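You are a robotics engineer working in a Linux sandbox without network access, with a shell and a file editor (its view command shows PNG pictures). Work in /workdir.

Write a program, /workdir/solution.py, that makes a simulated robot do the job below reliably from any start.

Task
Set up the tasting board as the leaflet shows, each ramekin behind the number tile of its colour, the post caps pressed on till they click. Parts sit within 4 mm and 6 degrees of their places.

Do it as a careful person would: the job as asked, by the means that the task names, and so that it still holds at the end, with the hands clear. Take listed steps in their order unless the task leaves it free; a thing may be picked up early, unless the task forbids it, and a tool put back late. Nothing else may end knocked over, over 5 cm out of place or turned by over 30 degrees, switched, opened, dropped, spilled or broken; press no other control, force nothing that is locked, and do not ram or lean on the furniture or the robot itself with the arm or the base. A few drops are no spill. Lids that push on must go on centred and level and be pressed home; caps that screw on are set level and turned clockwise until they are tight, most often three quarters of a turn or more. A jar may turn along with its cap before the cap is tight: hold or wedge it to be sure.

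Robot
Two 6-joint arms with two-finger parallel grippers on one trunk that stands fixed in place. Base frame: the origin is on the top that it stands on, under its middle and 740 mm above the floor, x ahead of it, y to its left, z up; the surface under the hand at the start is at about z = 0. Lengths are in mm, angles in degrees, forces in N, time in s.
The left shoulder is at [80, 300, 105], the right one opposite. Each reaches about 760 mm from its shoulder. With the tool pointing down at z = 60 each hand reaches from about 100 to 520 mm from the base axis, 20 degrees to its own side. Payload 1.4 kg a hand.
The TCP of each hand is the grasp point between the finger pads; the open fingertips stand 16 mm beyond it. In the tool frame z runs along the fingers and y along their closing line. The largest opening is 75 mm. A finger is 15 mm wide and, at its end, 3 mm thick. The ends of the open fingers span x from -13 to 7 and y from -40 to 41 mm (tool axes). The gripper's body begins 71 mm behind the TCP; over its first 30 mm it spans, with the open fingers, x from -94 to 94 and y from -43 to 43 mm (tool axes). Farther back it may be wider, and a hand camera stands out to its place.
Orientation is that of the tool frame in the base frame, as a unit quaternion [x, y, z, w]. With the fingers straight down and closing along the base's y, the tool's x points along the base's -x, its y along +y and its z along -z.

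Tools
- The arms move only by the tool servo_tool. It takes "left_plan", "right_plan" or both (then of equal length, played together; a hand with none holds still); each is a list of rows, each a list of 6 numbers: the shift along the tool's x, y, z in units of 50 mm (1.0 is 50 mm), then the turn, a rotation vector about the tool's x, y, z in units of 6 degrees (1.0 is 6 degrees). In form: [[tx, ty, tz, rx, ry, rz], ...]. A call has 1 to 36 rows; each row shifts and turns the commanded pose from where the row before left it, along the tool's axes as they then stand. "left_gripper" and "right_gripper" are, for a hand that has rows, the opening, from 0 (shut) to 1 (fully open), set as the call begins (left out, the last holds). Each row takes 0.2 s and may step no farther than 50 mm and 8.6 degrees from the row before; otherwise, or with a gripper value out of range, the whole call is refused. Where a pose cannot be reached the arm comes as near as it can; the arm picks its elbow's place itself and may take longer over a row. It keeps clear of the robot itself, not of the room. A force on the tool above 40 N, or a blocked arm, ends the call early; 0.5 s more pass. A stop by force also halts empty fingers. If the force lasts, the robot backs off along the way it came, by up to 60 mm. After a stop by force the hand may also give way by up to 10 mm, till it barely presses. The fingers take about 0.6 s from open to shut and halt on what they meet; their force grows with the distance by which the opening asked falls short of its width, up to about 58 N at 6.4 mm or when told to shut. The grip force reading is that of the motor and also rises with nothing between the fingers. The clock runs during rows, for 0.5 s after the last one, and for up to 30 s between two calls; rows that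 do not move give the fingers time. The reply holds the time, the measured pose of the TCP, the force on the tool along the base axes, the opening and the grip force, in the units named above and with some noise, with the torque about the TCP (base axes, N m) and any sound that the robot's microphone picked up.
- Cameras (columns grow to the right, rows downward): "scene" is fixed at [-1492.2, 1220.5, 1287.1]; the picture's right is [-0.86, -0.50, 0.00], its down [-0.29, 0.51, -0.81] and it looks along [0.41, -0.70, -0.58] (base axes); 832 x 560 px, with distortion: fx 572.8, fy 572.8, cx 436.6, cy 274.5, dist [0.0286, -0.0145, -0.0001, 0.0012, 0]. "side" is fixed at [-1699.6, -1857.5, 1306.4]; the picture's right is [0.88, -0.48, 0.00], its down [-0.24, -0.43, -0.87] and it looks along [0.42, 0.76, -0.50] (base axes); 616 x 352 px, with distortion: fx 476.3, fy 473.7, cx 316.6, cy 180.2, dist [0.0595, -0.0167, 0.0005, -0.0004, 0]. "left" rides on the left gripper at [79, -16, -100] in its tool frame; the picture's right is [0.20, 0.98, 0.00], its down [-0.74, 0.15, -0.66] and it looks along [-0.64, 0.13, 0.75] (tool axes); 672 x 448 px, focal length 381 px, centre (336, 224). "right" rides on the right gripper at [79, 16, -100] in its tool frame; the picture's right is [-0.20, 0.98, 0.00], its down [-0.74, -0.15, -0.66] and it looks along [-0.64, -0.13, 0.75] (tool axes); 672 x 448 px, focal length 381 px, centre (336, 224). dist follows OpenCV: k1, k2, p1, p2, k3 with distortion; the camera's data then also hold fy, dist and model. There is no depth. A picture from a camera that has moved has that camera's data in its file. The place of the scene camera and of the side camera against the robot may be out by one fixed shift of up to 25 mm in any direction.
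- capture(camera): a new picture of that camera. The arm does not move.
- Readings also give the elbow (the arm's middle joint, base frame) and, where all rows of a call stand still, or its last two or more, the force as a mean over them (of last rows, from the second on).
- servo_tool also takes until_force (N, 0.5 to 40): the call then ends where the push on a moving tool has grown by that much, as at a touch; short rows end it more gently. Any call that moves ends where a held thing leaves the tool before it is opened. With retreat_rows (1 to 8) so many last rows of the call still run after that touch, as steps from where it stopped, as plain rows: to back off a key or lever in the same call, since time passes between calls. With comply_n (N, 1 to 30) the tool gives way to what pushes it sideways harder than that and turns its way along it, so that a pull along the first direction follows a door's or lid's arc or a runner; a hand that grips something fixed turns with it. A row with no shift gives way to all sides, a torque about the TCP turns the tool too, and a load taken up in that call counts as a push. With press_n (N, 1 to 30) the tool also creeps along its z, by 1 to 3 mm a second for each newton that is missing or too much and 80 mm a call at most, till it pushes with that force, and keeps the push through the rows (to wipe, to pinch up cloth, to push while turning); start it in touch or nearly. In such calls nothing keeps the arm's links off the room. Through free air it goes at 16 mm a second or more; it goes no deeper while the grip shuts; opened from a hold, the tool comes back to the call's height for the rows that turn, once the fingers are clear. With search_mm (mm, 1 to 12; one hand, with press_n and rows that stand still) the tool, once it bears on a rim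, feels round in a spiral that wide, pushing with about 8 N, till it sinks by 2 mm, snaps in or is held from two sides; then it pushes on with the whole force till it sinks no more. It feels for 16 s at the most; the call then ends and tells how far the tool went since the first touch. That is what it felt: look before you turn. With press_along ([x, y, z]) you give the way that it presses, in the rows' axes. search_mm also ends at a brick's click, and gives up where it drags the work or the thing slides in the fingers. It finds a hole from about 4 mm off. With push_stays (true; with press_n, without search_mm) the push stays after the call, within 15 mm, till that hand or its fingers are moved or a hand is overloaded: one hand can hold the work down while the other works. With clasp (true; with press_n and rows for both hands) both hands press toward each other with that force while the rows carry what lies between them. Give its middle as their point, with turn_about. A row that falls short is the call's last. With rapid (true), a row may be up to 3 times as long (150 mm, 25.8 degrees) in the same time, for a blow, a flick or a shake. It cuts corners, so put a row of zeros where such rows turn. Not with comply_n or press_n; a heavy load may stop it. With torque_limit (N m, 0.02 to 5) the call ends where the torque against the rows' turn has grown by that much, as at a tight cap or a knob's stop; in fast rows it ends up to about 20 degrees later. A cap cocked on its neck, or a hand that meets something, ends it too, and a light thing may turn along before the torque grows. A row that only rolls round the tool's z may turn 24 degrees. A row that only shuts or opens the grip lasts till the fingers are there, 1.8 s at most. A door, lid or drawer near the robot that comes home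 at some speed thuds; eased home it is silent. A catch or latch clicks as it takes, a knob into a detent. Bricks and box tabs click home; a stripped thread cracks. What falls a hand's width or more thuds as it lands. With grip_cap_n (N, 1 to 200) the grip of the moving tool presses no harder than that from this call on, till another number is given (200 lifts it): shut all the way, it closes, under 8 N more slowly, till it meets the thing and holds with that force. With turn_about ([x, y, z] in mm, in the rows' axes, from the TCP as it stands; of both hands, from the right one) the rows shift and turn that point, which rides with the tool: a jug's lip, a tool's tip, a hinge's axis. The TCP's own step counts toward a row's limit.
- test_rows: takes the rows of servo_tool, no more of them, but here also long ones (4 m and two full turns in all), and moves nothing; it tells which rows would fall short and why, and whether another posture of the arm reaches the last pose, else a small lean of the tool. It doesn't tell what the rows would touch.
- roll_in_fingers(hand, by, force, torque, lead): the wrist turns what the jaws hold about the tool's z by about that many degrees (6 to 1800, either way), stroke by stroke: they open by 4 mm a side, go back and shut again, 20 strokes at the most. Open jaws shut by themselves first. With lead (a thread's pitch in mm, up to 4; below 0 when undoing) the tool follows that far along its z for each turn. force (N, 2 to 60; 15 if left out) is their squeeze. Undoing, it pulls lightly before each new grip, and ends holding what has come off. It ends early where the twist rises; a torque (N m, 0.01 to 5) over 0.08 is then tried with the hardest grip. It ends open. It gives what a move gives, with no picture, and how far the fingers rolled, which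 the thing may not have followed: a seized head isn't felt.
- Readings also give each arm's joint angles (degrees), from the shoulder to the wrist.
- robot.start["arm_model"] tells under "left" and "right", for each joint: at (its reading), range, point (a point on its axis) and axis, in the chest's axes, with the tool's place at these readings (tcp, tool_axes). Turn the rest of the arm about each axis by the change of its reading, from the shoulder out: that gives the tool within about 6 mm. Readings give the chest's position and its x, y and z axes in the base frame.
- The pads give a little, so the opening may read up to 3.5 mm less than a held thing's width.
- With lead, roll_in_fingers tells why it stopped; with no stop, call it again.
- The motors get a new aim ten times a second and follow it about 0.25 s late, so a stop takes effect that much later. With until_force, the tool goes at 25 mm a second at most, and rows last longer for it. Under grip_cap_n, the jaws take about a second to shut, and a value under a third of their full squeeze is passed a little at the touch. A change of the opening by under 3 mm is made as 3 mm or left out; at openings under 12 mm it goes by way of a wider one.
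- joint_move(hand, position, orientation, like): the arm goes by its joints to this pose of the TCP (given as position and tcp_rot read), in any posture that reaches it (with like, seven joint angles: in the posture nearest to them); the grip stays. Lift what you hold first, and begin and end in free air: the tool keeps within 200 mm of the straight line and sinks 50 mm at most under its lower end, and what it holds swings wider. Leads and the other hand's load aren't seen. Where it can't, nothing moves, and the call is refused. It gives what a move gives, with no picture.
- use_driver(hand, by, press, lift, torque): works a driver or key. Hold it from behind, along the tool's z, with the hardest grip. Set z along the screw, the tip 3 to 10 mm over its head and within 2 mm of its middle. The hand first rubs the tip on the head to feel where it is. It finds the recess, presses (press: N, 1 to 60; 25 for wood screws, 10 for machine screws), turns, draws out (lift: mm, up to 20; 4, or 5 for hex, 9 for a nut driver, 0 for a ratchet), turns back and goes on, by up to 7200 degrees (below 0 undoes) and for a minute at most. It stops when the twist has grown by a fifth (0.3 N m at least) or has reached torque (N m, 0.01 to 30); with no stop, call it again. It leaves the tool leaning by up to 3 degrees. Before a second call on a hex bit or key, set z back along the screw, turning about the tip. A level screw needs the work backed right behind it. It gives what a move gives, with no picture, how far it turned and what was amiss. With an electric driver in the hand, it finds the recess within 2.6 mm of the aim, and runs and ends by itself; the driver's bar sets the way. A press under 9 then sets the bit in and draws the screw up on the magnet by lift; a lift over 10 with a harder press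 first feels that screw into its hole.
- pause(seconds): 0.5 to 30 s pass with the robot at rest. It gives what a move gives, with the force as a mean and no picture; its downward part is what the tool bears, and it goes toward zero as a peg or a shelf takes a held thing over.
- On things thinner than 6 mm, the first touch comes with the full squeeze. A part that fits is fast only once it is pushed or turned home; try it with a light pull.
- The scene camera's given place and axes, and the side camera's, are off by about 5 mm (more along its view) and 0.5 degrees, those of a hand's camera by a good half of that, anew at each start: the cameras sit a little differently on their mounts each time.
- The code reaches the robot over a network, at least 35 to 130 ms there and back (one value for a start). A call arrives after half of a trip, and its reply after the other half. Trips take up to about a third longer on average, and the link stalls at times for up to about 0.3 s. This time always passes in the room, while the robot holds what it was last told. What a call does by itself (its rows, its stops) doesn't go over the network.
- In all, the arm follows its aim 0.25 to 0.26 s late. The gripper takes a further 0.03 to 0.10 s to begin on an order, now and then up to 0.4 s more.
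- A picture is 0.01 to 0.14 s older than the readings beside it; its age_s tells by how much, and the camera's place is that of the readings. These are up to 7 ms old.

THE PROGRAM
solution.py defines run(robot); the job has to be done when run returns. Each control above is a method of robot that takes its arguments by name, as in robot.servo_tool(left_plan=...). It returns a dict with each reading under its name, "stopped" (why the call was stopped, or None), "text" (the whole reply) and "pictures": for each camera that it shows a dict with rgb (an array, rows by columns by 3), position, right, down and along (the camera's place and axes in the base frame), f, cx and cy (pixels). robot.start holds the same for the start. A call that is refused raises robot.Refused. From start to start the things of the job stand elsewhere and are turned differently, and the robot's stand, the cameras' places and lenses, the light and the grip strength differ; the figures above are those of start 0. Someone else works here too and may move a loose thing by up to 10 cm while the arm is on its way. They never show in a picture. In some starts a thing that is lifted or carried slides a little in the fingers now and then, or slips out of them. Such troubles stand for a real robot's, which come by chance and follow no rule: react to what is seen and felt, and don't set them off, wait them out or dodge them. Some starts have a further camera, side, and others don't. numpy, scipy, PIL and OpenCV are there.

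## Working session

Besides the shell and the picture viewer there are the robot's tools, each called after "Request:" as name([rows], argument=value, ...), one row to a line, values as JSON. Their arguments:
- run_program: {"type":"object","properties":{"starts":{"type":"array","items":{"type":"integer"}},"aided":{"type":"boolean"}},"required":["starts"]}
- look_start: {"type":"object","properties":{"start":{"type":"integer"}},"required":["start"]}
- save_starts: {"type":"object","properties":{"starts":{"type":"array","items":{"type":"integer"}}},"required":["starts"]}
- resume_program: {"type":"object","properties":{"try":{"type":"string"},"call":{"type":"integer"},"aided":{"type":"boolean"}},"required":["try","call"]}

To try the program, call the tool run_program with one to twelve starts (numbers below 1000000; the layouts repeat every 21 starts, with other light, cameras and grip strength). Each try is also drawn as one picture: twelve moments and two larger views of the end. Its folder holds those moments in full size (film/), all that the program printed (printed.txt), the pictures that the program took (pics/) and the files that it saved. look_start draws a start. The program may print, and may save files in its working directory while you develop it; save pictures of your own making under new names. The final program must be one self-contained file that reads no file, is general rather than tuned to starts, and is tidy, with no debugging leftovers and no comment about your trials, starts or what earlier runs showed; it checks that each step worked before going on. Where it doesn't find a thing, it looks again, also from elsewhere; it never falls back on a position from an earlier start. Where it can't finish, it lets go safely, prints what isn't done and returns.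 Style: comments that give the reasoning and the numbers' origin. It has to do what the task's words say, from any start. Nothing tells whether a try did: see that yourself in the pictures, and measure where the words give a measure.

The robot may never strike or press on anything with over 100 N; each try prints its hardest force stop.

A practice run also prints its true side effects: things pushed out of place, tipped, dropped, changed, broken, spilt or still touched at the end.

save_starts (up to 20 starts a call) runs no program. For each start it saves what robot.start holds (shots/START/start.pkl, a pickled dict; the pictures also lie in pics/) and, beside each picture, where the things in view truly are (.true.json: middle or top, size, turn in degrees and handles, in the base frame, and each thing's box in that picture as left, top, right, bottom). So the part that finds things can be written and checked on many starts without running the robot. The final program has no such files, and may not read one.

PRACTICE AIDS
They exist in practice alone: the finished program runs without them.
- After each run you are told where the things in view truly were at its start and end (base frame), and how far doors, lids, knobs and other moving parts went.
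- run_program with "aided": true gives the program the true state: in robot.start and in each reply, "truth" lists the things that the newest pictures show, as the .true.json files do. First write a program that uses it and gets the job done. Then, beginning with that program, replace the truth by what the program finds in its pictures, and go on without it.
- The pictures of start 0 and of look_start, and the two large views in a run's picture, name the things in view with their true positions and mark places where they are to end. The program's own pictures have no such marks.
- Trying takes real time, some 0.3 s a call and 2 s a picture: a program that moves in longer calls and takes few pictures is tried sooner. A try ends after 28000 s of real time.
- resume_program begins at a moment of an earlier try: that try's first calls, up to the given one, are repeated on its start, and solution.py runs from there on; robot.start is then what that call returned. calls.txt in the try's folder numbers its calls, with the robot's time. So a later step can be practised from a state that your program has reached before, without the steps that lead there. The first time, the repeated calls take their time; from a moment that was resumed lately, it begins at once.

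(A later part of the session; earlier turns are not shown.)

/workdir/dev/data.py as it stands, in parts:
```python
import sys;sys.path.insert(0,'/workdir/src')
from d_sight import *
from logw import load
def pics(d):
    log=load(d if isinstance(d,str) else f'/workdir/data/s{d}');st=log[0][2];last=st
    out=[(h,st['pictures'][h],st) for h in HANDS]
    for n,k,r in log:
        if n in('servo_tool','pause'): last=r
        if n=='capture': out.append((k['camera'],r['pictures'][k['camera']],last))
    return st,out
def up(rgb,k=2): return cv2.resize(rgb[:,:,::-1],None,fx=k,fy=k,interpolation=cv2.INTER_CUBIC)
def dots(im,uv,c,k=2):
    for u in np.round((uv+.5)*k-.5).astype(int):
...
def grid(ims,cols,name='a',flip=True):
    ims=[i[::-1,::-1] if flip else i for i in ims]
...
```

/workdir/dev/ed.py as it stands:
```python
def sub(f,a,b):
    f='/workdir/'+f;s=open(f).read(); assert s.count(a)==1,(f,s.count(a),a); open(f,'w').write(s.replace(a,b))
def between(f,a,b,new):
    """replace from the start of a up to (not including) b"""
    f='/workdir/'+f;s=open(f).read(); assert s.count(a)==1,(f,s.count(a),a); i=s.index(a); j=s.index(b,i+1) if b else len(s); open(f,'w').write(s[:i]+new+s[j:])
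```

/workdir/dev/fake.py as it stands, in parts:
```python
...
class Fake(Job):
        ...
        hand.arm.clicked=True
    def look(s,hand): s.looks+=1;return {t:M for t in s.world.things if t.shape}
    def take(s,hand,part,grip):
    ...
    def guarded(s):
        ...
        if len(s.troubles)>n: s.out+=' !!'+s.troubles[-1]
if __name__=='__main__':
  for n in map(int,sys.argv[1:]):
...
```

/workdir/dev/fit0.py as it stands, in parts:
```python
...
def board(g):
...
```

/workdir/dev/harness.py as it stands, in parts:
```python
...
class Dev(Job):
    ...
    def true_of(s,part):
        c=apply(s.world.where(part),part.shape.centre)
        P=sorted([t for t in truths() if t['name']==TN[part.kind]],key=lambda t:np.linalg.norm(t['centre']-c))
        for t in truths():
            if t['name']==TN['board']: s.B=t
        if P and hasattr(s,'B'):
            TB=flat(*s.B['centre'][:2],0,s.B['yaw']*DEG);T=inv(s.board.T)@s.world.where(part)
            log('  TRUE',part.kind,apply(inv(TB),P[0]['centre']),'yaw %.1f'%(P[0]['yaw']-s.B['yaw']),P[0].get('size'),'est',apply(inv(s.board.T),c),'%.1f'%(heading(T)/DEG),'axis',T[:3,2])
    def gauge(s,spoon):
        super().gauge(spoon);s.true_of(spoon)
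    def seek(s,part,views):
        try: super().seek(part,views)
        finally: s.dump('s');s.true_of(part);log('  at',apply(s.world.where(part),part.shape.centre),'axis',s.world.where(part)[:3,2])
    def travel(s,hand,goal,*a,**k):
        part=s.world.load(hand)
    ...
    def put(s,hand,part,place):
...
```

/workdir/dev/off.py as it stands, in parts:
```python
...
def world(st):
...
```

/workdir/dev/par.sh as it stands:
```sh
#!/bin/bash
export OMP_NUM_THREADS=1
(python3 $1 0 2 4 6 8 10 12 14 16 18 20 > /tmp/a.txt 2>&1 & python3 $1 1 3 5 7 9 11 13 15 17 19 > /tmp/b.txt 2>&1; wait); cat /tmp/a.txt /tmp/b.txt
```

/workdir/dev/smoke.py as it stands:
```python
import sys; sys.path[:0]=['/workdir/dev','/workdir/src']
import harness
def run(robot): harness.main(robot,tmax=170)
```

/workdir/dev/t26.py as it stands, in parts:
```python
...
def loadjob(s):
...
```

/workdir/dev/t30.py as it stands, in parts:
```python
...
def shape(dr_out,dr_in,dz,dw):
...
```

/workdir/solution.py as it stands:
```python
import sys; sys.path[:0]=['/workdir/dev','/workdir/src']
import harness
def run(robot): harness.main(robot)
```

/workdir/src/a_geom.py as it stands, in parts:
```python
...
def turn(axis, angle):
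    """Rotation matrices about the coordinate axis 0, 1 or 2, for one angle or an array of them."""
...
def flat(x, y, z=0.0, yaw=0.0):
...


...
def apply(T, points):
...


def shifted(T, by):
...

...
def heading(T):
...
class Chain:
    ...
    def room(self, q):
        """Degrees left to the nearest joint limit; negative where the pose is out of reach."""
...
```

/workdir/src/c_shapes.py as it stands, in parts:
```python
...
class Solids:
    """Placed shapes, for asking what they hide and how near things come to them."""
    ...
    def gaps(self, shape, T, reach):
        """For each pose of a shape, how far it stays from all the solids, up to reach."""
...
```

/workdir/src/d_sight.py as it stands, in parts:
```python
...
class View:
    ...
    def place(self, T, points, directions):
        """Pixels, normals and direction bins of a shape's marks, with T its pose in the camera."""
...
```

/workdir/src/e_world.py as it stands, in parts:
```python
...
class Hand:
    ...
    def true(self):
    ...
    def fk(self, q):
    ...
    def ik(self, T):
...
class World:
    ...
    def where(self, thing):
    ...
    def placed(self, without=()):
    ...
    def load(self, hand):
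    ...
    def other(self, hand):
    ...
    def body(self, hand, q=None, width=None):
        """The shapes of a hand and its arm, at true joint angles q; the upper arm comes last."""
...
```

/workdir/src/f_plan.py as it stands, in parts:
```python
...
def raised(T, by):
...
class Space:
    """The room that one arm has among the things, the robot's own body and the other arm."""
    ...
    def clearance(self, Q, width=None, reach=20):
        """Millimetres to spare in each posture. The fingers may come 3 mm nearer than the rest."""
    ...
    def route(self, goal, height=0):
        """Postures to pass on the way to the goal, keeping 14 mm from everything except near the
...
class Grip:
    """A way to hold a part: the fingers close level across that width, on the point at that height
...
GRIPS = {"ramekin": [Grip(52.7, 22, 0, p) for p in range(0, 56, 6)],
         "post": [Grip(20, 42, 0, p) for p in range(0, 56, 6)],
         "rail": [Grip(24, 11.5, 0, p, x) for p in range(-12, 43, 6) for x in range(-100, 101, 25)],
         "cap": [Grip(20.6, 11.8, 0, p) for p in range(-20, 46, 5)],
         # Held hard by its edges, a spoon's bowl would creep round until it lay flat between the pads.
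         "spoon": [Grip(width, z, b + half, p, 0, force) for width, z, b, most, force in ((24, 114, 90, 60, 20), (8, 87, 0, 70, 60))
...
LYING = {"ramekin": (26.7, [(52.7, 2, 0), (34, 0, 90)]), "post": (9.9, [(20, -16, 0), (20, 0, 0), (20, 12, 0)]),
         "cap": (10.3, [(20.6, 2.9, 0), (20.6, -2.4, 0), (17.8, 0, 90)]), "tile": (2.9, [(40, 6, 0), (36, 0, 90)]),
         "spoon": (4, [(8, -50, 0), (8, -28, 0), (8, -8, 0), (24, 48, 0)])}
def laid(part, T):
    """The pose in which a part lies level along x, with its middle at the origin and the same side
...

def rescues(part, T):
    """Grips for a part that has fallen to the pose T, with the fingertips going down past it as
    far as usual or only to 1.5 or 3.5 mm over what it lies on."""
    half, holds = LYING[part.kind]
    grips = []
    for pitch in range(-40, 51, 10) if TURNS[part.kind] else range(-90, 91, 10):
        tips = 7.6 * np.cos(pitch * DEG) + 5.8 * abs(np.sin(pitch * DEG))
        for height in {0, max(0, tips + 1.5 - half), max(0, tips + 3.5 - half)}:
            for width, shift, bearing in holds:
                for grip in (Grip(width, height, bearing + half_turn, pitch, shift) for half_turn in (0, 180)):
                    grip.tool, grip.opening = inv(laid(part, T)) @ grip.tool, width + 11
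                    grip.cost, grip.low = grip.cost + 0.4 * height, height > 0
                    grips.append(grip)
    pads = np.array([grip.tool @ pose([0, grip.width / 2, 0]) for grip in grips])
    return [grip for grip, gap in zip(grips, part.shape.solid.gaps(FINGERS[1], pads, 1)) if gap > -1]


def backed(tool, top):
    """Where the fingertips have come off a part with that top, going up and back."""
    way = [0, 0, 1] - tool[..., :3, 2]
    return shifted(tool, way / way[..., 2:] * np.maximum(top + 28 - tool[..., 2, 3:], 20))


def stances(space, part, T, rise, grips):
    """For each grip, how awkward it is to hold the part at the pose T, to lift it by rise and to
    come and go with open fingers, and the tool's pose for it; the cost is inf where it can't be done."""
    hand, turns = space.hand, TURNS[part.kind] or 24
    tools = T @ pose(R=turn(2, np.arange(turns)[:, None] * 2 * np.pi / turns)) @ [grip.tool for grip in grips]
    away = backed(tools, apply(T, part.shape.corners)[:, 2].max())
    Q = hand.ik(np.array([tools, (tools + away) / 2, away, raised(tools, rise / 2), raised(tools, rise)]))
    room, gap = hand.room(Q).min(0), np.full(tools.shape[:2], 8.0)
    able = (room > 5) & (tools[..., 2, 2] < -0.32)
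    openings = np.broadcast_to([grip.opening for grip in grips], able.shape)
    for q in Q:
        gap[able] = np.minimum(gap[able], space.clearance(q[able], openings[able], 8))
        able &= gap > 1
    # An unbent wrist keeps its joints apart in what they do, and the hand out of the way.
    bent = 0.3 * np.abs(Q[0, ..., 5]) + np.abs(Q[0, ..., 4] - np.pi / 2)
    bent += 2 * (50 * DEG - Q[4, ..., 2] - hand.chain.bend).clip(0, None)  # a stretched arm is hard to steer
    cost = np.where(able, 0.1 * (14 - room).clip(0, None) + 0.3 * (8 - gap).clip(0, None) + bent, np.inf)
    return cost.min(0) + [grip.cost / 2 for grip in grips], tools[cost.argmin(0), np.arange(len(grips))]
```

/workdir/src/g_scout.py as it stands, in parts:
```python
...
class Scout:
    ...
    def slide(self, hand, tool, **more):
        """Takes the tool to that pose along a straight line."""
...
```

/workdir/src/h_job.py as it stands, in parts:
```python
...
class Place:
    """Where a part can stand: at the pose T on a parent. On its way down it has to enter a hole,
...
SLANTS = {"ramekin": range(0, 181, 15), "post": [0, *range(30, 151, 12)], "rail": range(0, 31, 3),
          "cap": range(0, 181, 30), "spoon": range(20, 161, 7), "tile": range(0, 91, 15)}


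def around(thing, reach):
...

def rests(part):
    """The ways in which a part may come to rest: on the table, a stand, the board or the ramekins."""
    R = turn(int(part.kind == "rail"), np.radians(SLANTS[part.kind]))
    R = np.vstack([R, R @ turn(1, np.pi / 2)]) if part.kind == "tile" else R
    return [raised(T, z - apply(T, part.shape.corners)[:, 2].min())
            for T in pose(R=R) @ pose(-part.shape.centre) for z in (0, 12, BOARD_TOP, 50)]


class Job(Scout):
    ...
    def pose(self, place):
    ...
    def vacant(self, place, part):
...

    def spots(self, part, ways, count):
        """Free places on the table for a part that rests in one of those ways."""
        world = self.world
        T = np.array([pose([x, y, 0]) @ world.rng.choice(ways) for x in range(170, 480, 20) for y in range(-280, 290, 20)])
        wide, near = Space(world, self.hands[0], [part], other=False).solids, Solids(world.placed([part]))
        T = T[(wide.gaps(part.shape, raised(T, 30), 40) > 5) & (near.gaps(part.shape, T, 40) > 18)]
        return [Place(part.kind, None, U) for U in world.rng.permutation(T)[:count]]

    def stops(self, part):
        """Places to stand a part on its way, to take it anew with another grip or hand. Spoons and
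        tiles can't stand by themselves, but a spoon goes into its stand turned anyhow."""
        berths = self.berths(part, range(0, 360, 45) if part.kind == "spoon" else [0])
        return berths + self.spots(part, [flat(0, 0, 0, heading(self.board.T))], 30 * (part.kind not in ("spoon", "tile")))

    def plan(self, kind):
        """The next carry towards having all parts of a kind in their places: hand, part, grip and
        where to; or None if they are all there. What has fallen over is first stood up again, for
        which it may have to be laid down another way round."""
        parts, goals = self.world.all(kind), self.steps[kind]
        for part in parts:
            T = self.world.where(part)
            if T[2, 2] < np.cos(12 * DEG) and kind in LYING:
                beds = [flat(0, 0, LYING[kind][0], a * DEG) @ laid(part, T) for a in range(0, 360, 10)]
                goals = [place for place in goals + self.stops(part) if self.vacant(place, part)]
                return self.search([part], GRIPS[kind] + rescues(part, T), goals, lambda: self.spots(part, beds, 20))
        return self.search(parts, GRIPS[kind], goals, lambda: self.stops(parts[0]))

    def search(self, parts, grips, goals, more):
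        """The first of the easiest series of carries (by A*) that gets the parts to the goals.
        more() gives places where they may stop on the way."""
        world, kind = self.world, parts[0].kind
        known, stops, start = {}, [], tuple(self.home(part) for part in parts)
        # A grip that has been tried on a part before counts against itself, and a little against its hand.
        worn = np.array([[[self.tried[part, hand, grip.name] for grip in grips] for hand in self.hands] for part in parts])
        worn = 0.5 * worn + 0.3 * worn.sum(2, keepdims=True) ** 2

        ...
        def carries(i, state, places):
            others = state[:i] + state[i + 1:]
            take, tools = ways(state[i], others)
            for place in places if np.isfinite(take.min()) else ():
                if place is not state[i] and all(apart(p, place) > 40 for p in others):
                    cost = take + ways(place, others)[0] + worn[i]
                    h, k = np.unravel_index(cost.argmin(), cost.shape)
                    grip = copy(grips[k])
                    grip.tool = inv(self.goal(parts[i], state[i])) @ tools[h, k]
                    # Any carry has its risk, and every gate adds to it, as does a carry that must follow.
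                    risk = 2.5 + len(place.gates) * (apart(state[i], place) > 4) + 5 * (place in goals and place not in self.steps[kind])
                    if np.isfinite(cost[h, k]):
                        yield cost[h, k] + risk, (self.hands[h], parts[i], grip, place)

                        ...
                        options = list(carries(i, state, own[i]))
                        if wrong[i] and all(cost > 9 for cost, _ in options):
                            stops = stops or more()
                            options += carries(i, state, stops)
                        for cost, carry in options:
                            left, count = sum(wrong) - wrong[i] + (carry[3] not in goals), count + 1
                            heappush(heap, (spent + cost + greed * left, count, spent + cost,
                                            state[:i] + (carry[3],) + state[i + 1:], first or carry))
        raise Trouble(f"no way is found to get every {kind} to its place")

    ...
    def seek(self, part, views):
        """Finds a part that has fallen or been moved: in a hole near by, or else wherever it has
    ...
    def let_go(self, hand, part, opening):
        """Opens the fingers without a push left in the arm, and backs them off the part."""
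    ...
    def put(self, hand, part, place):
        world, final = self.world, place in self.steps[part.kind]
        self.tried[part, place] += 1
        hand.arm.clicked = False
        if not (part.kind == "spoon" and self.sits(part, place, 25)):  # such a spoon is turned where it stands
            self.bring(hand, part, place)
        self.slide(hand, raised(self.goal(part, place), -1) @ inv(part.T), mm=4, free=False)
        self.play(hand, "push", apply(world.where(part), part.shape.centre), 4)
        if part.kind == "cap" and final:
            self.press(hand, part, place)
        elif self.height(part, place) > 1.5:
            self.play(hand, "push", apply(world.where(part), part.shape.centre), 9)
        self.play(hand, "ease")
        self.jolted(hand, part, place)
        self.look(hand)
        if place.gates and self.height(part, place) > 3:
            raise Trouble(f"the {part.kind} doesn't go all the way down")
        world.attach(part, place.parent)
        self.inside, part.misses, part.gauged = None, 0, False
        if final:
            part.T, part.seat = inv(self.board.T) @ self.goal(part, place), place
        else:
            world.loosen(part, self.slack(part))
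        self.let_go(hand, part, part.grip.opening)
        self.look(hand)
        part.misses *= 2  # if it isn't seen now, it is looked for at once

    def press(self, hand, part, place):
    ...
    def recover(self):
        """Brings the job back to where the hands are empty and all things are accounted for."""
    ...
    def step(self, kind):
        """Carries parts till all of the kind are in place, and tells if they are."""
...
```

```bash
cd /workdir/dev && sed -i "s/P\[0\].get('size'),/'tilt',P[0].get('tilt'),/" harness.py && ./par.sh fake.py 2>&1 | grep -v "is set up" | sed -E 's/\(0\.[0-9]\)//g' | cut -c1-260; cp smoke.py ../solution.py
```

```text
0 Lra11 Lra11 Lra24 Lra36 Rpo23 Rpo11 Lpo41 Lra36 Lca19 Rca39 Rsp45 Rsp50 Rsp60 Lsp49 Rsp60 Lti5 Rti5 Lti10 Lti15 revTrue calls 368 168 21s
2 Lra18 Lra24 Lra36 Lra42 Rpo12 Rpo42 Rra30 Rca9 Lca34 Rsp29 Rsp35 Rsp45 Rsp60 Rti4 Lti9 Rti4 Rti4 revTrue calls 331 153 19s
4 Lra11 Lra11 Lra11 Lra29 Lpo17 Lpo29 Rra42 Lca19 Lca29 Lsp35 Lsp39 Lsp50 Lsp60 Lti9 Lti4 Lti4 Lti0 revTrue calls 326 153 17s
6 Lra12 Lra18 Lra35 Lra35 Rpo11 Lpo35 Rra36 Lca24 Rca39 Rsp35 Lsp60 Rsp35 Rsp49 Rsp60 Lti9 Lti9 Lti14 Rti4 revTrue calls 355 163 31s
8 Lra11 Lra12 Lra12 Lra17 Rpo12 Lpo36 Lra23 Lca9 Rca20 Lsp65 Rsp45 Rsp30 Rsp40 Lti5 Rti5 Lti5 Rti10 revTrue calls 332 153 23s
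10 Lra12 Lra17 Lra29 Lra41 Rpo12 Lpo54 Rra36 Lca24 Rca34 Rsp35 Rsp45 Rsp55 Rsp60 Lti4 Rti4 Rti9 Rti14 revTrue calls 332 153 19s
12 Lra11 Lra11 Lra17 Lra29 Rpo11 Lpo53 Rra30 Lca14 Rca29 Rsp35 Rsp40 Rsp55 Lsp45 Rsp55 Rti4 Lti4 Rti4 Rti9 revTrue calls 353 163 25s
14 Lra11 Lra11 Lra17 Lra30 Rpo30 Lpo48 Lra30 Lca9 Rca39 Rsp45 Rsp50 Rsp60 Lsp45 Rsp60 Rti5 Lti5 Lti5 Lti10 revTrue calls 355 163 23s
16 Lra11 Lra11 Lra23 Lra36 Rpo24 Lpo48 Lra36 Lca14 Rca39 Rsp45 Rsp15 Rsp50 Rsp59 Lsp65 Rti5 Lti5 Rti15 Rti15 revTrue calls 348 158 26s
18 Lra12 Lra11 Lra11 Lra24 Rpo17 Lpo41 Lra18 Lca10 Lca44 Rsp40 Rsp44 Rsp54 Rsp60 Rti5 Lti5 Lti5 Lti5 revTrue calls 331 153 25s
20 Lra11 Lra11 Lra23 Lra35 Rpo17 Rpo47 Lra36 Lca14 Rca24 Rsp35 Rsp44 Rsp50 Rsp59 Rti4 Lti4 Rti9 Lti14 revTrue calls 331 153 22s
1 Lra18 Lra17 Lra29 Lra41 Rpo12 Rpo48 Rra36 Lca29 Rca35 Rsp34 Rsp45 Rsp60 Lsp54 Rsp60 Lti10 Rti5 Lti10 Lti20 revTrue calls 354 163 20s
3 Lra11 Lra24 Lra24 Lra48 Lpo30 Rpo24 Rra42 Lca29 Lca44 Lsp59 Lsp59 Rsp54 Rsp15 Lsp59 Lti10 Lti10 Lti10 Lti15 revTrue calls 343 161 28s
5 Lra12 Lra12 Lra11 Lra24 Rpo11 Lpo53 Rra30 Lca14 Rca24 Rsp34 Rsp44 Rsp59 Lsp39 Rsp59 Lti5 Lti10 Rti5 Rti15 revTrue calls 355 163 24s
7 Lra11 Lra12 Lra11 Lra17 Rpo12 Rpo42 Lra17 Lca9 Rca24 Rsp30 Rsp35 Rsp44 Rsp59 Lti5 Rti5 Lti5 Rti5 revTrue calls 331 153 29s
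9 Lra11 Lra11 Lra18 Lra30 Rpo30 Rpo12 Lpo41 Lra29 Lca15 Rca34 Rsp50 Rsp55 Rsp60 Rsp30 Lsp70 Rti10 Lti5 Rti15 Rti20 revTrue calls 357 163 31s
11 Lra11 Lra12 Lra18 Lra36 Rpo24 Lpo54 Lra36 Lca14 Rca29 Rsp45 Rsp49 Rsp59 Lsp44 Rsp60 Lti5 Rti5 Lti10 Lti15 revTrue calls 355 163 23s
13 Lra11 Lra11 Lra24 Lra36 Rpo23 Lpo53 Lra36 Lca14 Rca25 Rsp50 Rsp40 Rsp59 Rsp60 Rti5 Lti5 Rti10 Lti10 revTrue calls 330 153 20s
15 Lra11 Lra12 Lra23 Lra35 Rpo18 Lpo48 Lra41 Lca19 Rca24 Rsp40 Rsp49 Lsp59 Rsp50 Rsp59 Rti5 Lti10 Rti10 Rti20 revTrue calls 352 163 22s
17 Lra18 Lra30 Lra30 Lra35 Rpo18 Lpo36 Rra42 Lca40 Lca45 Lsp50 Lsp60 Rsp44 Lsp59 Lti10 Lti10 Lti15 Rti5 revTrue calls 332 153 17s
19 Lra12 Lra17 Lra35 Lra30 Rpo24 Rpo54 Lra29 Lca14 Rca24 Rsp44 Rsp50 Rsp55 Rsp60 Rti4 Lti4 Rti14 Rti14 revTrue calls 331 153 24s
```

```bash
cd /workdir/dev && cat > t52.py <<'EOF'
from fake import *
def setup(n,kind,seed,how):
    rng=np.random.default_rng(seed*100+n);J=loadjob(n);J.__class__=Fake;J.out='';J.calls=J.looks=0;W=J.world
    for k in J.steps:
        if k==kind: break
        for t,p in zip(sorted(W.all(k),key=lambda t:t.colour or 0),J.steps[k]): t.parent,t.T,t.seat=J.board,p.T,p
    part=rng.choice(W.all(kind));goal=rng.choice([p for p in J.steps[kind] if p.colour==part.colour]);a,b=W.where(part)[:3,3],J.pose(goal)[:3,3]
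    S=Solids(W.placed([part]))
    while 1:
        c=a+(b-a)*rng.random()+rng.normal(0,25,3);on=(abs(apply(inv(J.board.T),c))[:2]<[174,70]).all()
        T=flat(*c[:2],24*on,rng.uniform(0,7))@(pose([0,0,LYING[kind][0]])@laid(part,pose(R=turn(0,rng.choice([-1,1])*1.57))) if how=='lie' else pose([0,0,2*part.shape.centre[2]],turn(0,np.pi)))
        if S.gaps(part.shape,raised(T,1.5)[None],5)[0]>0: break
    part.parent,part.T=None,T
    return J,part,'%s %s %d at %s%s yaw %d'%(kind,how,n,c[:2].round(),'B'*int(on),np.arctan2(T[1,2],T[0,2])/DEG)
if __name__=='__main__':
  for n in map(int,sys.argv[1:]):
    for kind,how in eval(os.environ['K']):
        J,part,d=setup(n,kind,1,how);t0=time.time()
        for i in range(5):
            if J.world.where(part)[2,2]>.98 and not isinstance(part.parent,Hand): break
            with J.guarded():
                J.recover();hand,p,grip,J.target=J.plan(kind);J.take(hand,p,grip);J.put(hand,p,J.target);J.out+='F'*bool(p.seat)
            if J.out.count('no way is')>1: break
        print(d,J.out.replace('no way is found to get every','NOWAY')[:100],'%.0fs'%(time.time()-t0),flush=True)
EOF
grep -n "^import\|^from" shapefit.py | head -3; sed -i '1a import os' t52.py; K="[(k,'lie') for k in LYING]" OMP_NUM_THREADS=1 timeout 550 python3 t52.py 0 1
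```

```text
1:from data import *
2:from scipy.spatial import cKDTree
ramekin lie 0 at [428. 116.]B yaw -120  Lra48F 2s
post lie 0 at [ 538. -127.]B yaw -120  Rpo59 1s
cap lie 0 at [522. -55.]B yaw 114  !!NOWAY cap to its place !!NOWAY cap to its place 1s
tile lie 0 at [344.  40.] yaw -120  !!NOWAY tile to its place !!NOWAY tile to its place 1s
spoon lie 0 at [528. -73.]B yaw 114  !!NOWAY spoon to its place !!NOWAY spoon to its place 0s
ramekin lie 1 at [460.  34.]B yaw -36  Lra110 Rra47F 4s
post lie 1 at [ 402. -261.] yaw 156  !!NOWAY post to its place !!NOWAY post to its place 0s
cap lie 1 at [400. 126.]B yaw 10  Lca90 !!the cap can't be put there as it is held !!the cap can't be found !!the cap can't be found  39s
tile lie 1 at [352.  85.] yaw 10  Rti110 !!the tile can't be put there as it is held !!NOWAY tile to its place !!NOWAY tile to its pl 4s
spoon lie 1 at [ 486. -314.] yaw -86  Rsp90 !!the spoon can't be put there as it is held Lsp130 !!the spoon can't be put there as it is h 12s/workdir/src/f_plan.py:163: RuntimeWarning: divide by zero encountered in divide
  return shifted(tool, way / way[..., 2:] * np.maximum(top + 28 - tool[..., 2, 3:], 20))
/workdir/src/f_plan.py:163: RuntimeWarning: invalid value encountered in divide
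  return shifted(tool, way / way[..., 2:] * np.maximum(top + 28 - tool[..., 2, 3:], 20))
/workdir/src/e_world.py:79: RuntimeWarning: invalid value encountered in matmul
  return self.chain.ik(inv(self.parent.T) @ T)
```

```bash
cd /workdir && cat > /tmp/e3.py <<'EOF'
import sys;sys.path.insert(0,'/workdir/dev')
from ed import *
f='src/f_plan.py'
between(f,'def rescues(','def stances(','''def rescues(part, T):
    """Grips for a part that has fallen to the pose T. In the low ones, the fingertips go only as
    far past it as they can where it lies flat."""
    half, holds = LYING[part.kind]
    grips = []
    for pitch in range(-90, 91, 9):
        tips = 7.6 * np.cos(pitch * DEG) + 5.8 * abs(np.sin(pitch * DEG))
        for height in {0, max(0, tips + 0.5 - half)}:
            for width, shift, bearing in holds:
                for grip in (Grip(width, height, bearing + half_turn, pitch, shift) for half_turn in (0, 180)):
                    grip.tool, grip.opening = inv(laid(part, T)) @ grip.tool, width + 10
                    grip.cost, grip.low = grip.cost + 0.4 * height, height > 0
                    grips.append(grip)
    pads = np.array([grip.tool @ pose([0, grip.width / 2, 0]) for grip in grips])
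    return [grip for grip, gap in zip(grips, part.shape.solid.gaps(FINGERS[1], pads, 1)) if gap > -1]


def backed(tool, top):
    """Where the fingertips have come off a part with that top, going up and back."""
    way = [0, 0, 1] - tool[..., :3, 2]
    return shifted(tool, way / way[..., 2:].clip(1, 2) * np.maximum(top + 28 - tool[..., 2, 3:], 20))


''')
sub(f,'''    Q = hand.ik(np.array([tools, (tools + away) / 2''','''    down = raised(tools, [4 * grip.low for grip in grips])  # there the fingertips are meant to touch
    Q = hand.ik(np.array([down, (tools + away) / 2''')
sub('dev/fake.py',"    def look(s,hand)","""    def slide(s,hand,tool,**k):
        if k.get('free')==False and not s.world.load(hand): tool=raised(tool,2.5)
        super().slide(hand,tool,**k)
    def look(s,hand)""")
sub('dev/t52.py',"        print(d,J.out","""        if 'no way is' in J.out:
            W=J.world;T=W.where(part);G=GRIPS[kind]+rescues(part,T);n_=lambda wo:sum(np.isfinite(stances(Space(W,h,[part]+wo,other=False,fence=False),part,T,12,G)[0]).sum() for h in J.hands)
            near=[(t,Solids([(t,s,U)]).gaps(part.shape,raised(T,6)[None],99)[0]) for t,s,U in W.placed([part])]
            J.out=J.out.split('!!')[0]+' NOWAY takes %d free %d near '%(n_([]),n_([t for t,g in near]))+' '.join('%s:%d'%(t.kind,g) for t,g in sorted(near,key=lambda a:a[1])[:3] if g<40)
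        print(d,J.out""")
EOF
python3 /tmp/e3.py; cd dev; export K="[(k,'lie') for k in LYING]"; timeout 570 ./par.sh t52.py | sort | cut -c1-130
```

```text
cap lie 0 at [522. -55.]B yaw 114   NOWAY takes 0 free 89 near board:6 rail:23 ramekin:29 0s
cap lie 1 at [400. 126.]B yaw 10   NOWAY takes 45 free 101 near board:5 ramekin:38 8s
cap lie 10 at [483. -97.]B yaw 106   NOWAY takes 0 free 106 near board:6 ramekin:10 rail:23 0s
cap lie 11 at [254. 193.] yaw 43   NOWAY takes 54 free 58 near tile stand:33 9s
cap lie 12 at [436. 170.] yaw -160   NOWAY takes 13 free 42 near board:4 post:20 ramekin:37 9s
cap lie 13 at [275. 143.] yaw 40   NOWAY takes 82 free 87 near tile stand:24 tile:36 9s
cap lie 14 at [253. 234.] yaw -101   NOWAY takes 33 free 41 near tile stand:10 tile:22 8s
cap lie 15 at [357.  -4.] yaw 47   NOWAY takes 23 free 89 near board:5 9s
cap lie 16 at [465. 165.]B yaw -120   NOWAY takes 0 free 75 near board:6 post:8 ramekin:11 1s
cap lie 17 at [380. 315.] yaw 121   NOWAY takes 35 free 35 near  10s
cap lie 18 at [492. -77.]B yaw -38   NOWAY takes 0 free 70 near board:6 post:10 rail:23 0s
cap lie 19 at [218. 155.] yaw -6   NOWAY takes 79 free 83 near tile stand:20 tile:32 9s
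cap lie 2 at [362. 104.] yaw 138   NOWAY takes 63 free 63 near board:22 8s
cap lie 20 at [269. 218.] yaw -134   NOWAY takes 37 free 39 near cap:21 tile stand:30 tile:38 10s
cap lie 3 at [509. 270.]B yaw 41   NOWAY takes 17 free 46 near board:5 ramekin:19 post:21 8s
cap lie 4 at [394. 165.]B yaw -57   NOWAY takes 9 free 121 near board:6 ramekin:7 ramekin:23 11s
cap lie 5 at [366.  31.]B yaw -65   NOWAY takes 63 free 120 near board:6 ramekin:10 ramekin:29 10s
cap lie 6 at [337. 217.] yaw 76   NOWAY takes 37 free 41 near tile stand:33 10s
cap lie 7 at [306. 220.] yaw 112   NOWAY takes 26 free 32 near  9s
cap lie 8 at [406. -36.]B yaw -137   NOWAY takes 0 free 121 near board:6 ramekin:14 rail:23 1s
cap lie 9 at [378. 138.]B yaw 83   NOWAY takes 19 free 119 near ramekin:5 board:6 ramekin:31 9s
post lie 0 at [ 538. -127.]B yaw -120  Rpo63 1s
post lie 1 at [ 402. -261.] yaw 156   NOWAY takes 0 free 18 near post stand:4 post:21 board:27 0s
post lie 10 at [ 447. -229.] yaw -8  Rpo90 Lpo63(0.4)F 2s
post lie 11 at [ 486. -160.] yaw 43  Rpo117 Lpo63(0.4)F 2s
post lie 12 at [473. 142.]B yaw 90  Lpo63(0.4)F 1s
post lie 13 at [ 483. -152.] yaw 0   NOWAY takes 0 free 15 near board:2 post stand:9 ramekin:36 0s
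post lie 14 at [ 479. -168.] yaw 4  Rpo117 Rpo63(0.2)F 2s
post lie 15 at [ 495. -174.] yaw 0   NOWAY takes 0 free 13 near board:0 leaflet:7 post stand:32 0s
post lie 16 at [494. 109.]B yaw -120  Rpo53 1s
post lie 17 at [415. -80.]B yaw 117  Rpo54(0.1)F 2s
post lie 18 at [ 501. -119.]B yaw -38  Rpo117 Lpo63(0.4)F 2s
post lie 19 at [ 467. -143.]B yaw 9  Rpo117 Lpo62(0.3)F 2s
post lie 2 at [ 485. -161.]B yaw -173  Rpo54 1s
post lie 20 at [ 451. -199.]B yaw 10  Rpo117 Lpo62(0.4)F 2s
post lie 3 at [484. -61.]B yaw 41  Rpo117 !!the right arm finds no way !!the right arm finds no way Rpo54(0.1)F 12s
post lie 4 at [435.   1.]B yaw 34  Rpo117 Lpo54(0.3)F 2s
post lie 5 at [ 385. -205.] yaw -38  Rpo117 Lpo62(0.4)F 3s
post lie 6 at [ 423. -209.] yaw -3   NOWAY takes 0 free 17 near board:2 leaflet:31 post stand:39 0s
post lie 7 at [ 373. -194.]B yaw 88  Lpo53(0.4)F 1s
post lie 8 at [424. -79.]B yaw -137  Rpo62 1s
post lie 9 at [ 488. -144.] yaw 179  Rpo54 !!the right arm finds no way Lpo18(0.2)F 5s
ramekin lie 0 at [428. 116.]B yaw -120  Lra48F 2s
ramekin lie 1 at [460.  34.]B yaw -36  Rra90 Rra48F 4s
ramekin lie 10 at [459. 102.]B yaw -8  Lra108 Rra54F 4s
ramekin lie 11 at [420. 161.]B yaw 135  Lra45F 2s
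ramekin lie 12 at [375. -54.]B yaw -160  Lra48F 2s
ramekin lie 13 at [451. 184.]B yaw -164  Lra45F 2s
ramekin lie 14 at [337. 312.] yaw -101  Lra54F 3s
ramekin lie 15 at [460. 121.]B yaw 47  Lra90 Lra54F 4s
ramekin lie 16 at [443. 124.]B yaw -120  Lra48F 2s
ramekin lie 17 at [450. 330.] yaw 121  Lra54F 2s
ramekin lie 18 at [ 416. -108.]B yaw 14  Rra99 Rra54F 4s
ramekin lie 19 at [388. 106.]B yaw 9  Rra90 Rra48F 5s
ramekin lie 2 at [439. -11.]B yaw -173  Lra90 Lra54F 4s
ramekin lie 20 at [340. 261.] yaw -134  Lra54F 3s
ramekin lie 3 at [377. 237.] yaw 41  Lra99 Lra54F 5s
ramekin lie 4 at [414. 276.]B yaw -57  Lra90 Rra53F 5s
ramekin lie 5 at [455. -21.]B yaw 82  Lra54F 2s
ramekin lie 6 at [638. 235.] yaw 76  Lra90 Lra53F 4s
ramekin lie 7 at [385. 255.] yaw 112  Lra54F 3s
ramekin lie 8 at [427.  46.]B yaw 30  Lra90 Lra54F 5s
ramekin lie 9 at [440. -20.]B yaw 78  Lra48F 2s
spoon lie 0 at [528. -73.]B yaw 114   NOWAY takes 0 free 16 near board:5 post:6 ramekin:16 0s
spoon lie 1 at [ 486. -314.] yaw -86  Rsp90 Rsp53 !!the right arm finds no way !!the right arm finds no way !!the right arm finds 
spoon lie 10 at [ 545. -273.] yaw -8  Rsp99 Rsp54 !!the right arm finds no way !!the right arm finds no way !!the right arm finds 
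spoon lie 11 at [ 406. -229.] yaw 36  Rsp90 Rsp63(0.1) 1s
spoon lie 12 at [ 359. -185.]B yaw -41  Rsp90 Rsp63(0.1) 2s
spoon lie 13 at [ 469. -227.] yaw 33  Rsp99 Rsp63(0.2) 2s
spoon lie 14 at [ 609. -229.] yaw 32  Rsp126 Rsp63(0.1)(0.1)F 3s
spoon lie 15 at [483. -55.]B yaw -81   NOWAY takes 0 free 107 near board:5 ramekin:6 ramekin:8 0s
spoon lie 16 at [486.  89.]B yaw -112   NOWAY takes 0 free 32 near ramekin:3 board:6 ramekin:9 0s
spoon lie 17 at [443. -93.]B yaw -134   NOWAY takes 0 free 56 near ramekin:1 board:6 post stand:10 0s
spoon lie 18 at [494. -87.]B yaw -38   NOWAY takes 0 free 129 near board:6 leaflet:6 post:6 0s
spoon lie 19 at [ 563. -258.] yaw -161  Rsp81 Rsp54(0.1) 3s
spoon lie 2 at [ 374. -148.]B yaw 138  Rsp62 !!the right arm finds no way !!the right arm finds no way !!the right arm finds no wa
spoon lie 20 at [ 462. -182.]B yaw -118   NOWAY takes 0 free 50 near post:5 board:5 post stand:10 0s
spoon lie 3 at [ 460. -150.] yaw -175   NOWAY takes 0 free 24 near spoon stand:2 post stand:9 leaflet:25 0s
spoon lie 4 at [405. -97.] yaw -144   NOWAY takes 0 free 26 near spoon stand:3 post stand:9 spoon:27 0s
spoon lie 5 at [ 384. -209.] yaw 151  Rsp89 Rsp62(0.1) 3s
spoon lie 6 at [ 392. -279.] yaw -151  Rsp81 Rsp53(0.1) 2s
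spoon lie 7 at [379. -78.]B yaw 88   NOWAY takes 0 free 133 near board:6 ramekin:11 ramekin:18 0s
spoon lie 8 at [ 464. -192.] yaw 30  Rsp99 Rsp62(0.1)(0.1)F 5s
spoon lie 9 at [ 423. -272.] yaw -157  Rsp45(0.2) 1s
tile lie 0 at [344.  40.] yaw -120   NOWAY takes 29 free 47 near board:6 1s
tile lie 1 at [352.  85.] yaw 10  Lti99 Lti53(0.5)F 2s
tile lie 10 at [350. -75.] yaw -8  Lti108 Rti54(0.5)F 2s
tile lie 11 at [344. 105.]B yaw 135  Rti90 Rti54(0.4)F 3s
tile lie 12 at [275. -33.] yaw 130   NOWAY takes 34 free 51 near tile stand:23 board:31 tile:35 1s
tile lie 13 at [299.  74.] yaw -164  Rti90 Rti53(0.3) 3s
tile lie 14 at [302.  95.] yaw 64  Lti45(0.4) 2s
tile lie 15 at [321. -99.] yaw 47  Lti90 Lti54(0.4)F 5s
tile lie 16 at [412. -42.]B yaw -120  Rti81 Rti53(0.4)F 3s
tile lie 17 at [373.  71.] yaw -70  Lti90 Lti53(0.3) 2s
tile lie 18 at [324.  76.]B yaw 14  Lti90 Lti53(0.5)F 3s
tile lie 19 at [218.  57.] yaw 175  Lti54(0.5)F 2s
tile lie 2 at [370. -56.]B yaw -173  Rti45(0.3) 2s
tile lie 20 at [317.  75.] yaw -49  Lti90 Rti53 !!the right arm finds no way !!the right arm finds no way(0.5) Rti4(0.6)F 8s
tile lie 3 at [347.  12.] yaw 41  Lti90 Lti54(0.4)F 2s
tile lie 4 at [313. 101.] yaw -57  Lti90 Lti44(0.3) 3s
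tile lie 5 at [366. 152.]B yaw -136  Lti90 Rti54(0.4)F 2s
tile lie 6 at [302. -75.] yaw 37  Lti90 Lti54(0.4)F 3s
tile lie 7 at [287.   9.]B yaw 91  Lti90 Lti53(0.4)F 3s
tile lie 8 at [247.  62.] yaw -146  Lti90 Lti54(0.4)F 3s
tile lie 9 at [ 362. -105.] yaw 179  Lti45(0.3)F 2s
```

```bash
cd /workdir && cat > /tmp/e4.py <<'EOF'
import sys;sys.path.insert(0,'/workdir/dev')
from ed import *
f='src/h_job.py'
between(f,'    def spots(self','    def search(self','''    def spots(self, part, ways, count):
        """Free places on the table for a part that is turned in one of those ways."""
        world, ways = self.world, [grounded(part, pose(R=R)) for R in ways]
        T = np.array([pose([x, y, 0]) @ world.rng.choice(ways) for x in range(170, 480, 20) for y in range(-280, 290, 20)])
        wide, near = Space(world, self.hands[0], [part], other=False).solids, Solids(world.placed([part]))
        T = T[(wide.gaps(part.shape, raised(T, 30), 40) > 5) & (near.gaps(part.shape, T, 40) > 18)]
        return [Place(part.kind, None, U) for U in world.rng.permutation(T)[:count]]

    def stops(self, part):
        """Places to stand a part on its way, to take it anew with another grip or hand. Spoons and
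        tiles can't stand by themselves, but a spoon goes into its stand turned anyhow."""
        berths = self.berths(part, range(0, 360, 45) if part.kind == "spoon" else [0])
        return berths + self.spots(part, [turn(2, heading(self.board.T))], 30 * (part.kind not in ("spoon", "tile")))

    def plan(self, kind):
        """The next carry towards having all parts of a kind in their places: hand, part, grip and
        where to; or None if they are all there."""
        parts = self.world.all(kind)
        for part in parts:
            if kind in LYING and tipped(self.world.where(part)):
                return self.stand_up(part)
        return self.search(parts, GRIPS[kind], self.steps[kind], lambda: self.stops(parts[0]))

    def stand_up(self, part):
        """The next carry towards having a fallen part upright; it may first have to be laid down
        another way round. A ramekin or a cap rights itself from a lean of up to 50 degrees, which
        helps, as the tool can't lean much more than 40 degrees near the table."""
        T, round_ = self.world.where(part), not TURNS[part.kind]
        goals = self.steps[part.kind] + self.stops(part) + self.spots(part, COMPASS @ turn(1, 27 * DEG), 20 * round_)
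        beds = [R @ turn(1, a * DEG * round_) @ laid(part, T)[:3, :3] for R in COMPASS for a in (0, 18 * (T[2, 2] < -0.5))]
        return self.search([part], GRIPS[part.kind] + rescues(part, T), [place for place in goals if self.vacant(place, part)],
                           lambda: self.spots(part, beds, 25))

''')
sub(f,'''    return [raised(T, z - apply(T, part.shape.corners)[:, 2].min())
            for T in pose(R=R) @ pose(-part.shape.centre) for z in (0, 12, BOARD_TOP, 50)]
''','''    return [raised(grounded(part, T), z) for T in pose(R=R) for z in (0, 12, BOARD_TOP, 50)]
''')
sub(f,'''def rests(part):''','''def tipped(T):
    return T[2, 2] < np.cos(12 * DEG)


def grounded(part, T):
    """The pose, turned like T, in which a part touches the table with its middle over the origin."""
    return shifted(T, -np.append(apply(T, part.shape.centre)[:2], apply(T, part.shape.corners)[:, 2].min()))


def rests(part):''')
sub(f,'''"tile": range(0, 91, 15)}
''','''"tile": range(0, 91, 15)}
COMPASS = turn(2, np.arange(0, 360, 10) * DEG)
''')
sub(f,'''5 * (place in goals and place not in self.steps[kind])
''','''5 * (place in goals and place not in self.steps[kind])
                    risk += tipped(place.T)
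''')
sub(f,'''        self.let_go(hand, part, part.grip.opening)
        self.look(hand)
''','''        self.let_go(hand, part, part.grip.opening)
        part.lost = tipped(place.T)
        self.look(hand)
''')
sub('dev/fake.py',"    def look(s,hand)","""    def seek(s,part,views):
        T=part.T;c=apply(T,part.shape.centre);part.lost=False
        part.T=flat(*c[:2]) if T[2,2]>.8 else flat(*c[:2],LYING[part.kind][0],np.arctan2(T[1,2],T[0,2]))@laid(part,T)
    def look(s,hand)""")
sub('dev/t52.py',"J.recover();hand,p,grip,J.target=J.plan(kind);J.take(hand,p,grip);J.put(hand,p,J.target);","J.recover();hand,p,grip,J.target=J.plan(kind);J.take(hand,p,grip);J.put(hand,p,J.target);J.recover();")
EOF
python3 /tmp/e4.py; cd dev; cat > t53.py <<'EOF'
from t52 import *
tr=Fake.travel
def travel(s,hand,goal,*a,**k):
    try: return tr(s,hand,goal,*a,**k)
    except Trouble:
        W=s.world;ends=np.array([hand.true(),goal]);print(s.out,W.load(hand) is not None,ends/DEG,hand.fk(ends)[:,:3,3],hand.width,hand.room(ends))
        for kw in({},dict(other=False),dict(fence=False)): print(kw,Space(W,hand,**kw).clearance(ends), Space(W,hand,**kw).route(goal) is not None)
        sp=Space(W,hand)
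        print([sp.solids.gaps(sh,T,30).round() for _,sh,T in W.body(hand,ends)])
        raise RuntimeError
Fake.travel=travel
np.set_printoptions(precision=0,suppress=True,linewidth=200)
for n,kind in eval(sys.argv[1]):
    J,part,d=setup(n,kind,1,'lie');print(d)
    try: J.step(kind)
    except RuntimeError: pass
EOF
OMP_NUM_THREADS=1 python3 t53.py "[(3,'post'),(9,'post'),(1,'spoon'),(2,'spoon'),(20,'tile')]"; K="[('cap','lie'),('cap','up'),('ramekin','up')]" OMP_NUM_THREADS=1 timeout 500 python3 t52.py 1 2 3 5 6 7
```

```text
post lie 3 at [484. -61.]B yaw 41
 Rpo117 True [[ 28.  32.  82.  40.  84. -12.]
 [ 29. -12. 138.  59. 117. 100.]] [[ 481.  -63.   53.]
 [ 249. -237.   28.]] 20 [49. 21.]
{} [9. 8.] False
{'other': False} [9. 8.] False
{'fence': False} [9. 8.] False
[array([12., 12.]), array([12., 12.]), array([30., 30.]), array([30., 22.]), array([22., 11.]), array([17., 30.]), array([30., 26.]), array([30., 30.]), array([-31., -33.])]
post lie 9 at [ 488. -144.] yaw 179
spoon lie 1 at [ 486. -314.] yaw -86
spoon lie 2 at [ 374. -148.]B yaw 138
 Rsp62 True [[ 40.  14. 107.  56. 116.  81.]
 [  4.   9. 118.  68. 152. -74.]] [[ 336. -114.   47.]
 [ 321. -451.  161.]] 24 [33. 20.]
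{} [-1.  9.] False
{'other': False} [-1.  9.] False
{'fence': False} [-1.  9.] False
[array([18., 30.]), array([10., 30.]), array([30., 30.]), array([30., 30.]), array([30., 30.]), array([30., 30.]), array([30., 30.]), array([30., 30.]), array([-35., -35.])]
tile lie 20 at [317.  75.] yaw -49
cap lie 1 at [400. 126.]B yaw 10  Lca90 Lca72 12s
cap up 1 at [400. 126.]B yaw -79  Lca126 Lca72 12s
ramekin up 1 at [460.  34.]B yaw -126  Lra126 Lra54F 7s
cap lie 2 at [362. 104.] yaw 138  Lca81 Rca72 12s
cap up 2 at [514.  -7.]B yaw -46   NOWAY takes 0 free 30 near board:5 post:23 rail:26 0s
ramekin up 2 at [439. -11.]B yaw 96  Lra126 Lra54F 8s
cap lie 3 at [509. 270.]B yaw 41  Lca99 Lca72 13s
cap up 3 at [509. 270.]B yaw -48  Lca126 Lca90 Rca72 18s
ramekin up 3 at [422. 201.]B yaw -45  Lra135 Rra48 !!the right arm finds no way !!the right arm finds no way !!the right arm finds no way 23s
cap lie 5 at [366.  31.]B yaw -65  Rca90 Lca72 13s
cap up 5 at [444. -63.]B yaw 133   NOWAY takes 0 free 48 near board:6 ramekin:17 ramekin:17 0s
ramekin up 5 at [455. -21.]B yaw -7  Lra126 Lra54 !!the left arm finds no way Lra12F 10s
cap lie 6 at [337. 217.] yaw 76  Lca72 7s
cap up 6 at [337. 217.] yaw -13  Lca144 Lca90 Lca72 20s
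ramekin up 6 at [638. 235.] yaw -13  Lra144 Lra54F 6s
cap lie 7 at [306. 220.] yaw 112  Lca72 7s
cap up 7 at [406.  79.]B yaw 1   NOWAY takes 0 free 48 near board:5 rail:26 ramekin:32 0s
ramekin up 7 at [344. -44.]B yaw -94  Lra135 Rra45 7s
```

```bash
cd /workdir/dev && cat > t54.py <<'EOF'
from t52 import *
np.set_printoptions(precision=0,suppress=True,linewidth=200)
tr=Fake.travel
def travel(s,hand,goal,*a,**k):
    try: return tr(s,hand,goal,*a,**k)
    except Trouble:
        W=s.world;ends=np.array([hand.true(),goal]);print(s.out,W.load(hand) is not None,ends/DEG,hand.fk(ends)[:,:3,3],hand.width,hand.room(ends))
        sp=Space(W,hand,other=False)
        for z in(0,7,15,35,70,120):
            Q=hand.ik(raised(hand.fk(ends),z));print(z,sp.clearance(Q),hand.room(Q),hand.fk(Q)[:,2,2]*100,np.array([sp.solids.gaps(sh,T,30).round() for _,sh,T in W.body(hand,Q)]).T.ravel())
        raise RuntimeError
Fake.travel=travel
for n,kind,how in eval(sys.argv[1]):
    J,part,d=setup(n,kind,1,how);print(d)
    try: J.step(kind)
    except RuntimeError: pass
EOF
OMP_NUM_THREADS=1 python3 t54.py "[(3,'post','lie'),(3,'ramekin','up'),(5,'ramekin','up')]"
```

```text
post lie 3 at [484. -61.]B yaw 41
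 Rpo117 True [[ 28.  32.  82.  40.  84. -12.]
 [ 29. -12. 138.  59. 117. 100.]] [[ 481.  -63.   53.]
 [ 249. -237.   28.]] 20 [49. 21.]
0 [9. 8.] [49. 21.] [-89. -89.] [ 12.  12.  30.  30.  22.  17.  30.  30. -31.  12.  12.  30.  22.  11.  30.  26.  30. -33.]
7 [14.  8.] [48. 21.] [-89. -89.] [ 19.  19.  30.  30.  22.  17.  30.  30. -31.  19.  19.  30.  21.  11.  30.  30.  30. -32.]
15 [14.  8.] [46. 21.] [-89. -89.] [ 27.  19.  30.  30.  22.  17.  30.  30. -31.  27.  22.  30.  21.  11.  30.  30.  30. -32.]
35 [19.  8.] [42. 21.] [-89. -89.] [ 30.  22.  30.  30.  22.  23.  30.  30. -31.  30.  22.  30.  21.  11.  30.  30.  30. -31.]
70 [20. 17.] [34. 13.] [-89. -89.] [ 30.  30.  30.  30.  30.  30.  30.  30. -31.  30.  21.  30.  20.  21.  30.  30.  30. -31.]
120 [20. 20.] [20.  2.] [-89. -89.] [ 30.  30.  30.  30.  30.  30.  30.  30. -32.  30.  30.  30.  30.  30.  30.  30.  30. -31.]
ramekin up 3 at [422. 201.]B yaw -45
 Lra135 Rra48 True [[-24.   1. 145.  66.  62.  38.]
 [ 46.  42.  74.  17.  87.  -3.]] [[ 173. -230.   45.]
 [ 470.  136.   63.]] 52.7 [23. 48.]
0 [-4.  9.] [23. 48.] [-74. -67.] [ 22.  29.  21.  30.  -1.  30.   1.  30. -33.  25.  25.  30.  30.  30.  30.  30.  30. -34.]
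7 [-3. 16.] [21. 47.] [-74. -67.] [ 22.  30.  21.  30.  -0.  30.   8.  30. -33.  30.  30.  30.  30.  30.  30.  30.  30. -34.]
15 [-3. 20.] [18. 46.] [-74. -67.] [ 22.  30.  22.  30.  -0.  30.  16.  30. -32.  30.  30.  30.  30.  30.  30.  30.  30. -34.]
35 [-1. 20.] [13. 42.] [-74. -67.] [ 22.  30.  22.  30.   2.  30.  30.  30. -32.  30.  30.  30.  30.  30.  30.  30.  30. -34.]
70 [14. 20.] [ 3. 34.] [-74. -67.] [ 23.  30.  23.  30.  17.  30.  30.  30. -34.  30.  30.  30.  30.  30.  30.  30.  30. -34.]
120 [20. 20.] [-9. 16.] [-74. -67.] [ 30.  30.  30.  30.  30.  30.  30.  30. -32.  30.  30.  30.  30.  30.  30.  30.  30. -35.]
ramekin up 5 at [455. -21.]B yaw -7
 Lra126 Lra54 True [[-46.  15. 124.  71.  65.  12.]
 [-43.  11. 122.  -7.  94.   2.]] [[232. 250.  45.]
 [400. -18.  62.]] 52.7 [20. 53.]
0 [9. 9.] [20. 53.] [-78. -59.] [ 22.  22.  29.  30.  30.  30.  30.  30. -34.  25.  25.  30.  30.  30.  20.  30.  30. -35.]
7 [16. 16.] [18. 54.] [-78. -59.] [ 26.  27.  30.  30.  30.  30.  30.  30. -34.  30.  30.  30.  30.  30.  20.  30.  30. -35.]
15 [18. 18.] [16. 55.] [-78. -59.] [ 27.  30.  30.  30.  30.  30.  30.  30. -35.  30.  30.  30.  30.  30.  21.  30.  30. -35.]
35 [20. 20.] [12. 58.] [-78. -59.] [ 30.  30.  30.  30.  30.  30.  30.  30. -35.  30.  30.  30.  30.  30.  30.  30.  30. -35.]
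70 [20. 20.] [ 4. 64.] [-78. -59.] [ 30.  30.  30.  30.  30.  30.  30.  30. -35.  30.  30.  30.  30.  30.  30.  30.  30. -34.]
120 [20. 20.] [-8. 70.] [-78. -59.] [ 30.  30.  30.  30.  30.  30.  30.  30. -34.  30.  30.  30.  30.  30.  30.  30.  30. -34.]
```

```bash
cd /workdir/dev && cat > t54.py <<'EOF'
from t52 import *
import f_plan
np.set_printoptions(precision=0,suppress=True,linewidth=200)
tr=Fake.travel
def travel(s,hand,goal,*a,**k):
    try: return tr(s,hand,goal,*a,**k)
    except Trouble:
        W=s.world;ends=np.array([hand.true(),goal]);print(s.out)
        for kw in({},dict(other=False),dict(other=False,fence=False)):
            sp=Space(W,hand,**kw);U=hand.ik(raised(hand.fk(ends),70));print(kw,sp.route(goal) is not None)
            for a,b in((ends[0],U[0]),U,(U[1],ends[1])): print('   ',sp.clearance(np.linspace(a,b,14)))
        print(W.other(hand).true()/DEG)
        raise RuntimeError
Fake.travel=travel
for n,kind,how in eval(sys.argv[1]):
    J,part,d=setup(n,kind,1,how);print(d)
    try: J.step(kind)
    except RuntimeError: pass
EOF
OMP_NUM_THREADS=1 python3 t54.py "[(3,'post','lie'),(5,'ramekin','up')]"
```

```text
post lie 3 at [484. -61.]B yaw 41
 Rpo117
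{} False
    [ 9. 14. 14. 15. 18. 18. 20. 20. 20. 20. 20. 20. 20. 20.]
    [20. 20. 20. 18. 16. 15. 14.  2. -6. -5. -5. -0.  8. 17.]
    [17. 13.  8.  6.  6.  5.  5.  5.  6.  6.  6.  6.  7.  8.]
{'other': False} False
    [ 9. 14. 14. 15. 18. 18. 20. 20. 20. 20. 20. 20. 20. 20.]
    [20. 20. 20. 18. 16. 15. 14.  2. -6. -5. -5. -0.  8. 17.]
    [17. 13.  8.  6.  6.  5.  5.  5.  6.  6.  6.  6.  7.  8.]
{'other': False, 'fence': False} False
    [ 9. 14. 14. 15. 18. 18. 20. 20. 20. 20. 20. 20. 20. 20.]
    [20. 20. 20. 18. 16. 15. 14.  2. -6. -5. -5. -0.  8. 17.]
    [17. 13.  8.  6.  6.  5.  5.  5.  6.  6.  6.  6.  7.  8.]
[  4. -16. 101.  71.  93.   2.]
ramekin up 5 at [455. -21.]B yaw -7
 Lra126 Lra54
{} False
    [ 9. 14. 17. 16. 17. 17. 20. 20. 20. 20. 20. 20. 20. 20.]
    [20. 20. 20. 12.  9.  2. -1.  2. -5.  5. 18. 20. 20. 20.]
    [20. 20. 20. 20. 20. 20. 20. 20. 20. 20. 18. 16. 14.  9.]
{'other': False} False
    [ 9. 14. 17. 16. 17. 17. 20. 20. 20. 20. 20. 20. 20. 20.]
    [20. 20. 20. 12.  9.  2. -1.  2. -5.  5. 18. 20. 20. 20.]
    [20. 20. 20. 20. 20. 20. 20. 20. 20. 20. 18. 16. 14.  9.]
{'other': False, 'fence': False} False
    [ 9. 14. 17. 16. 17. 17. 20. 20. 20. 20. 20. 20. 20. 20.]
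    [20. 20. 20. 12.  9.  2. -1.  2. -5.  5. 18. 20. 20. 20.]
    [20. 20. 20. 20. 20. 20. 20. 20. 20. 20. 18. 16. 14.  9.]
[ -3. -17. 103.  74.  88.  -4.]
```

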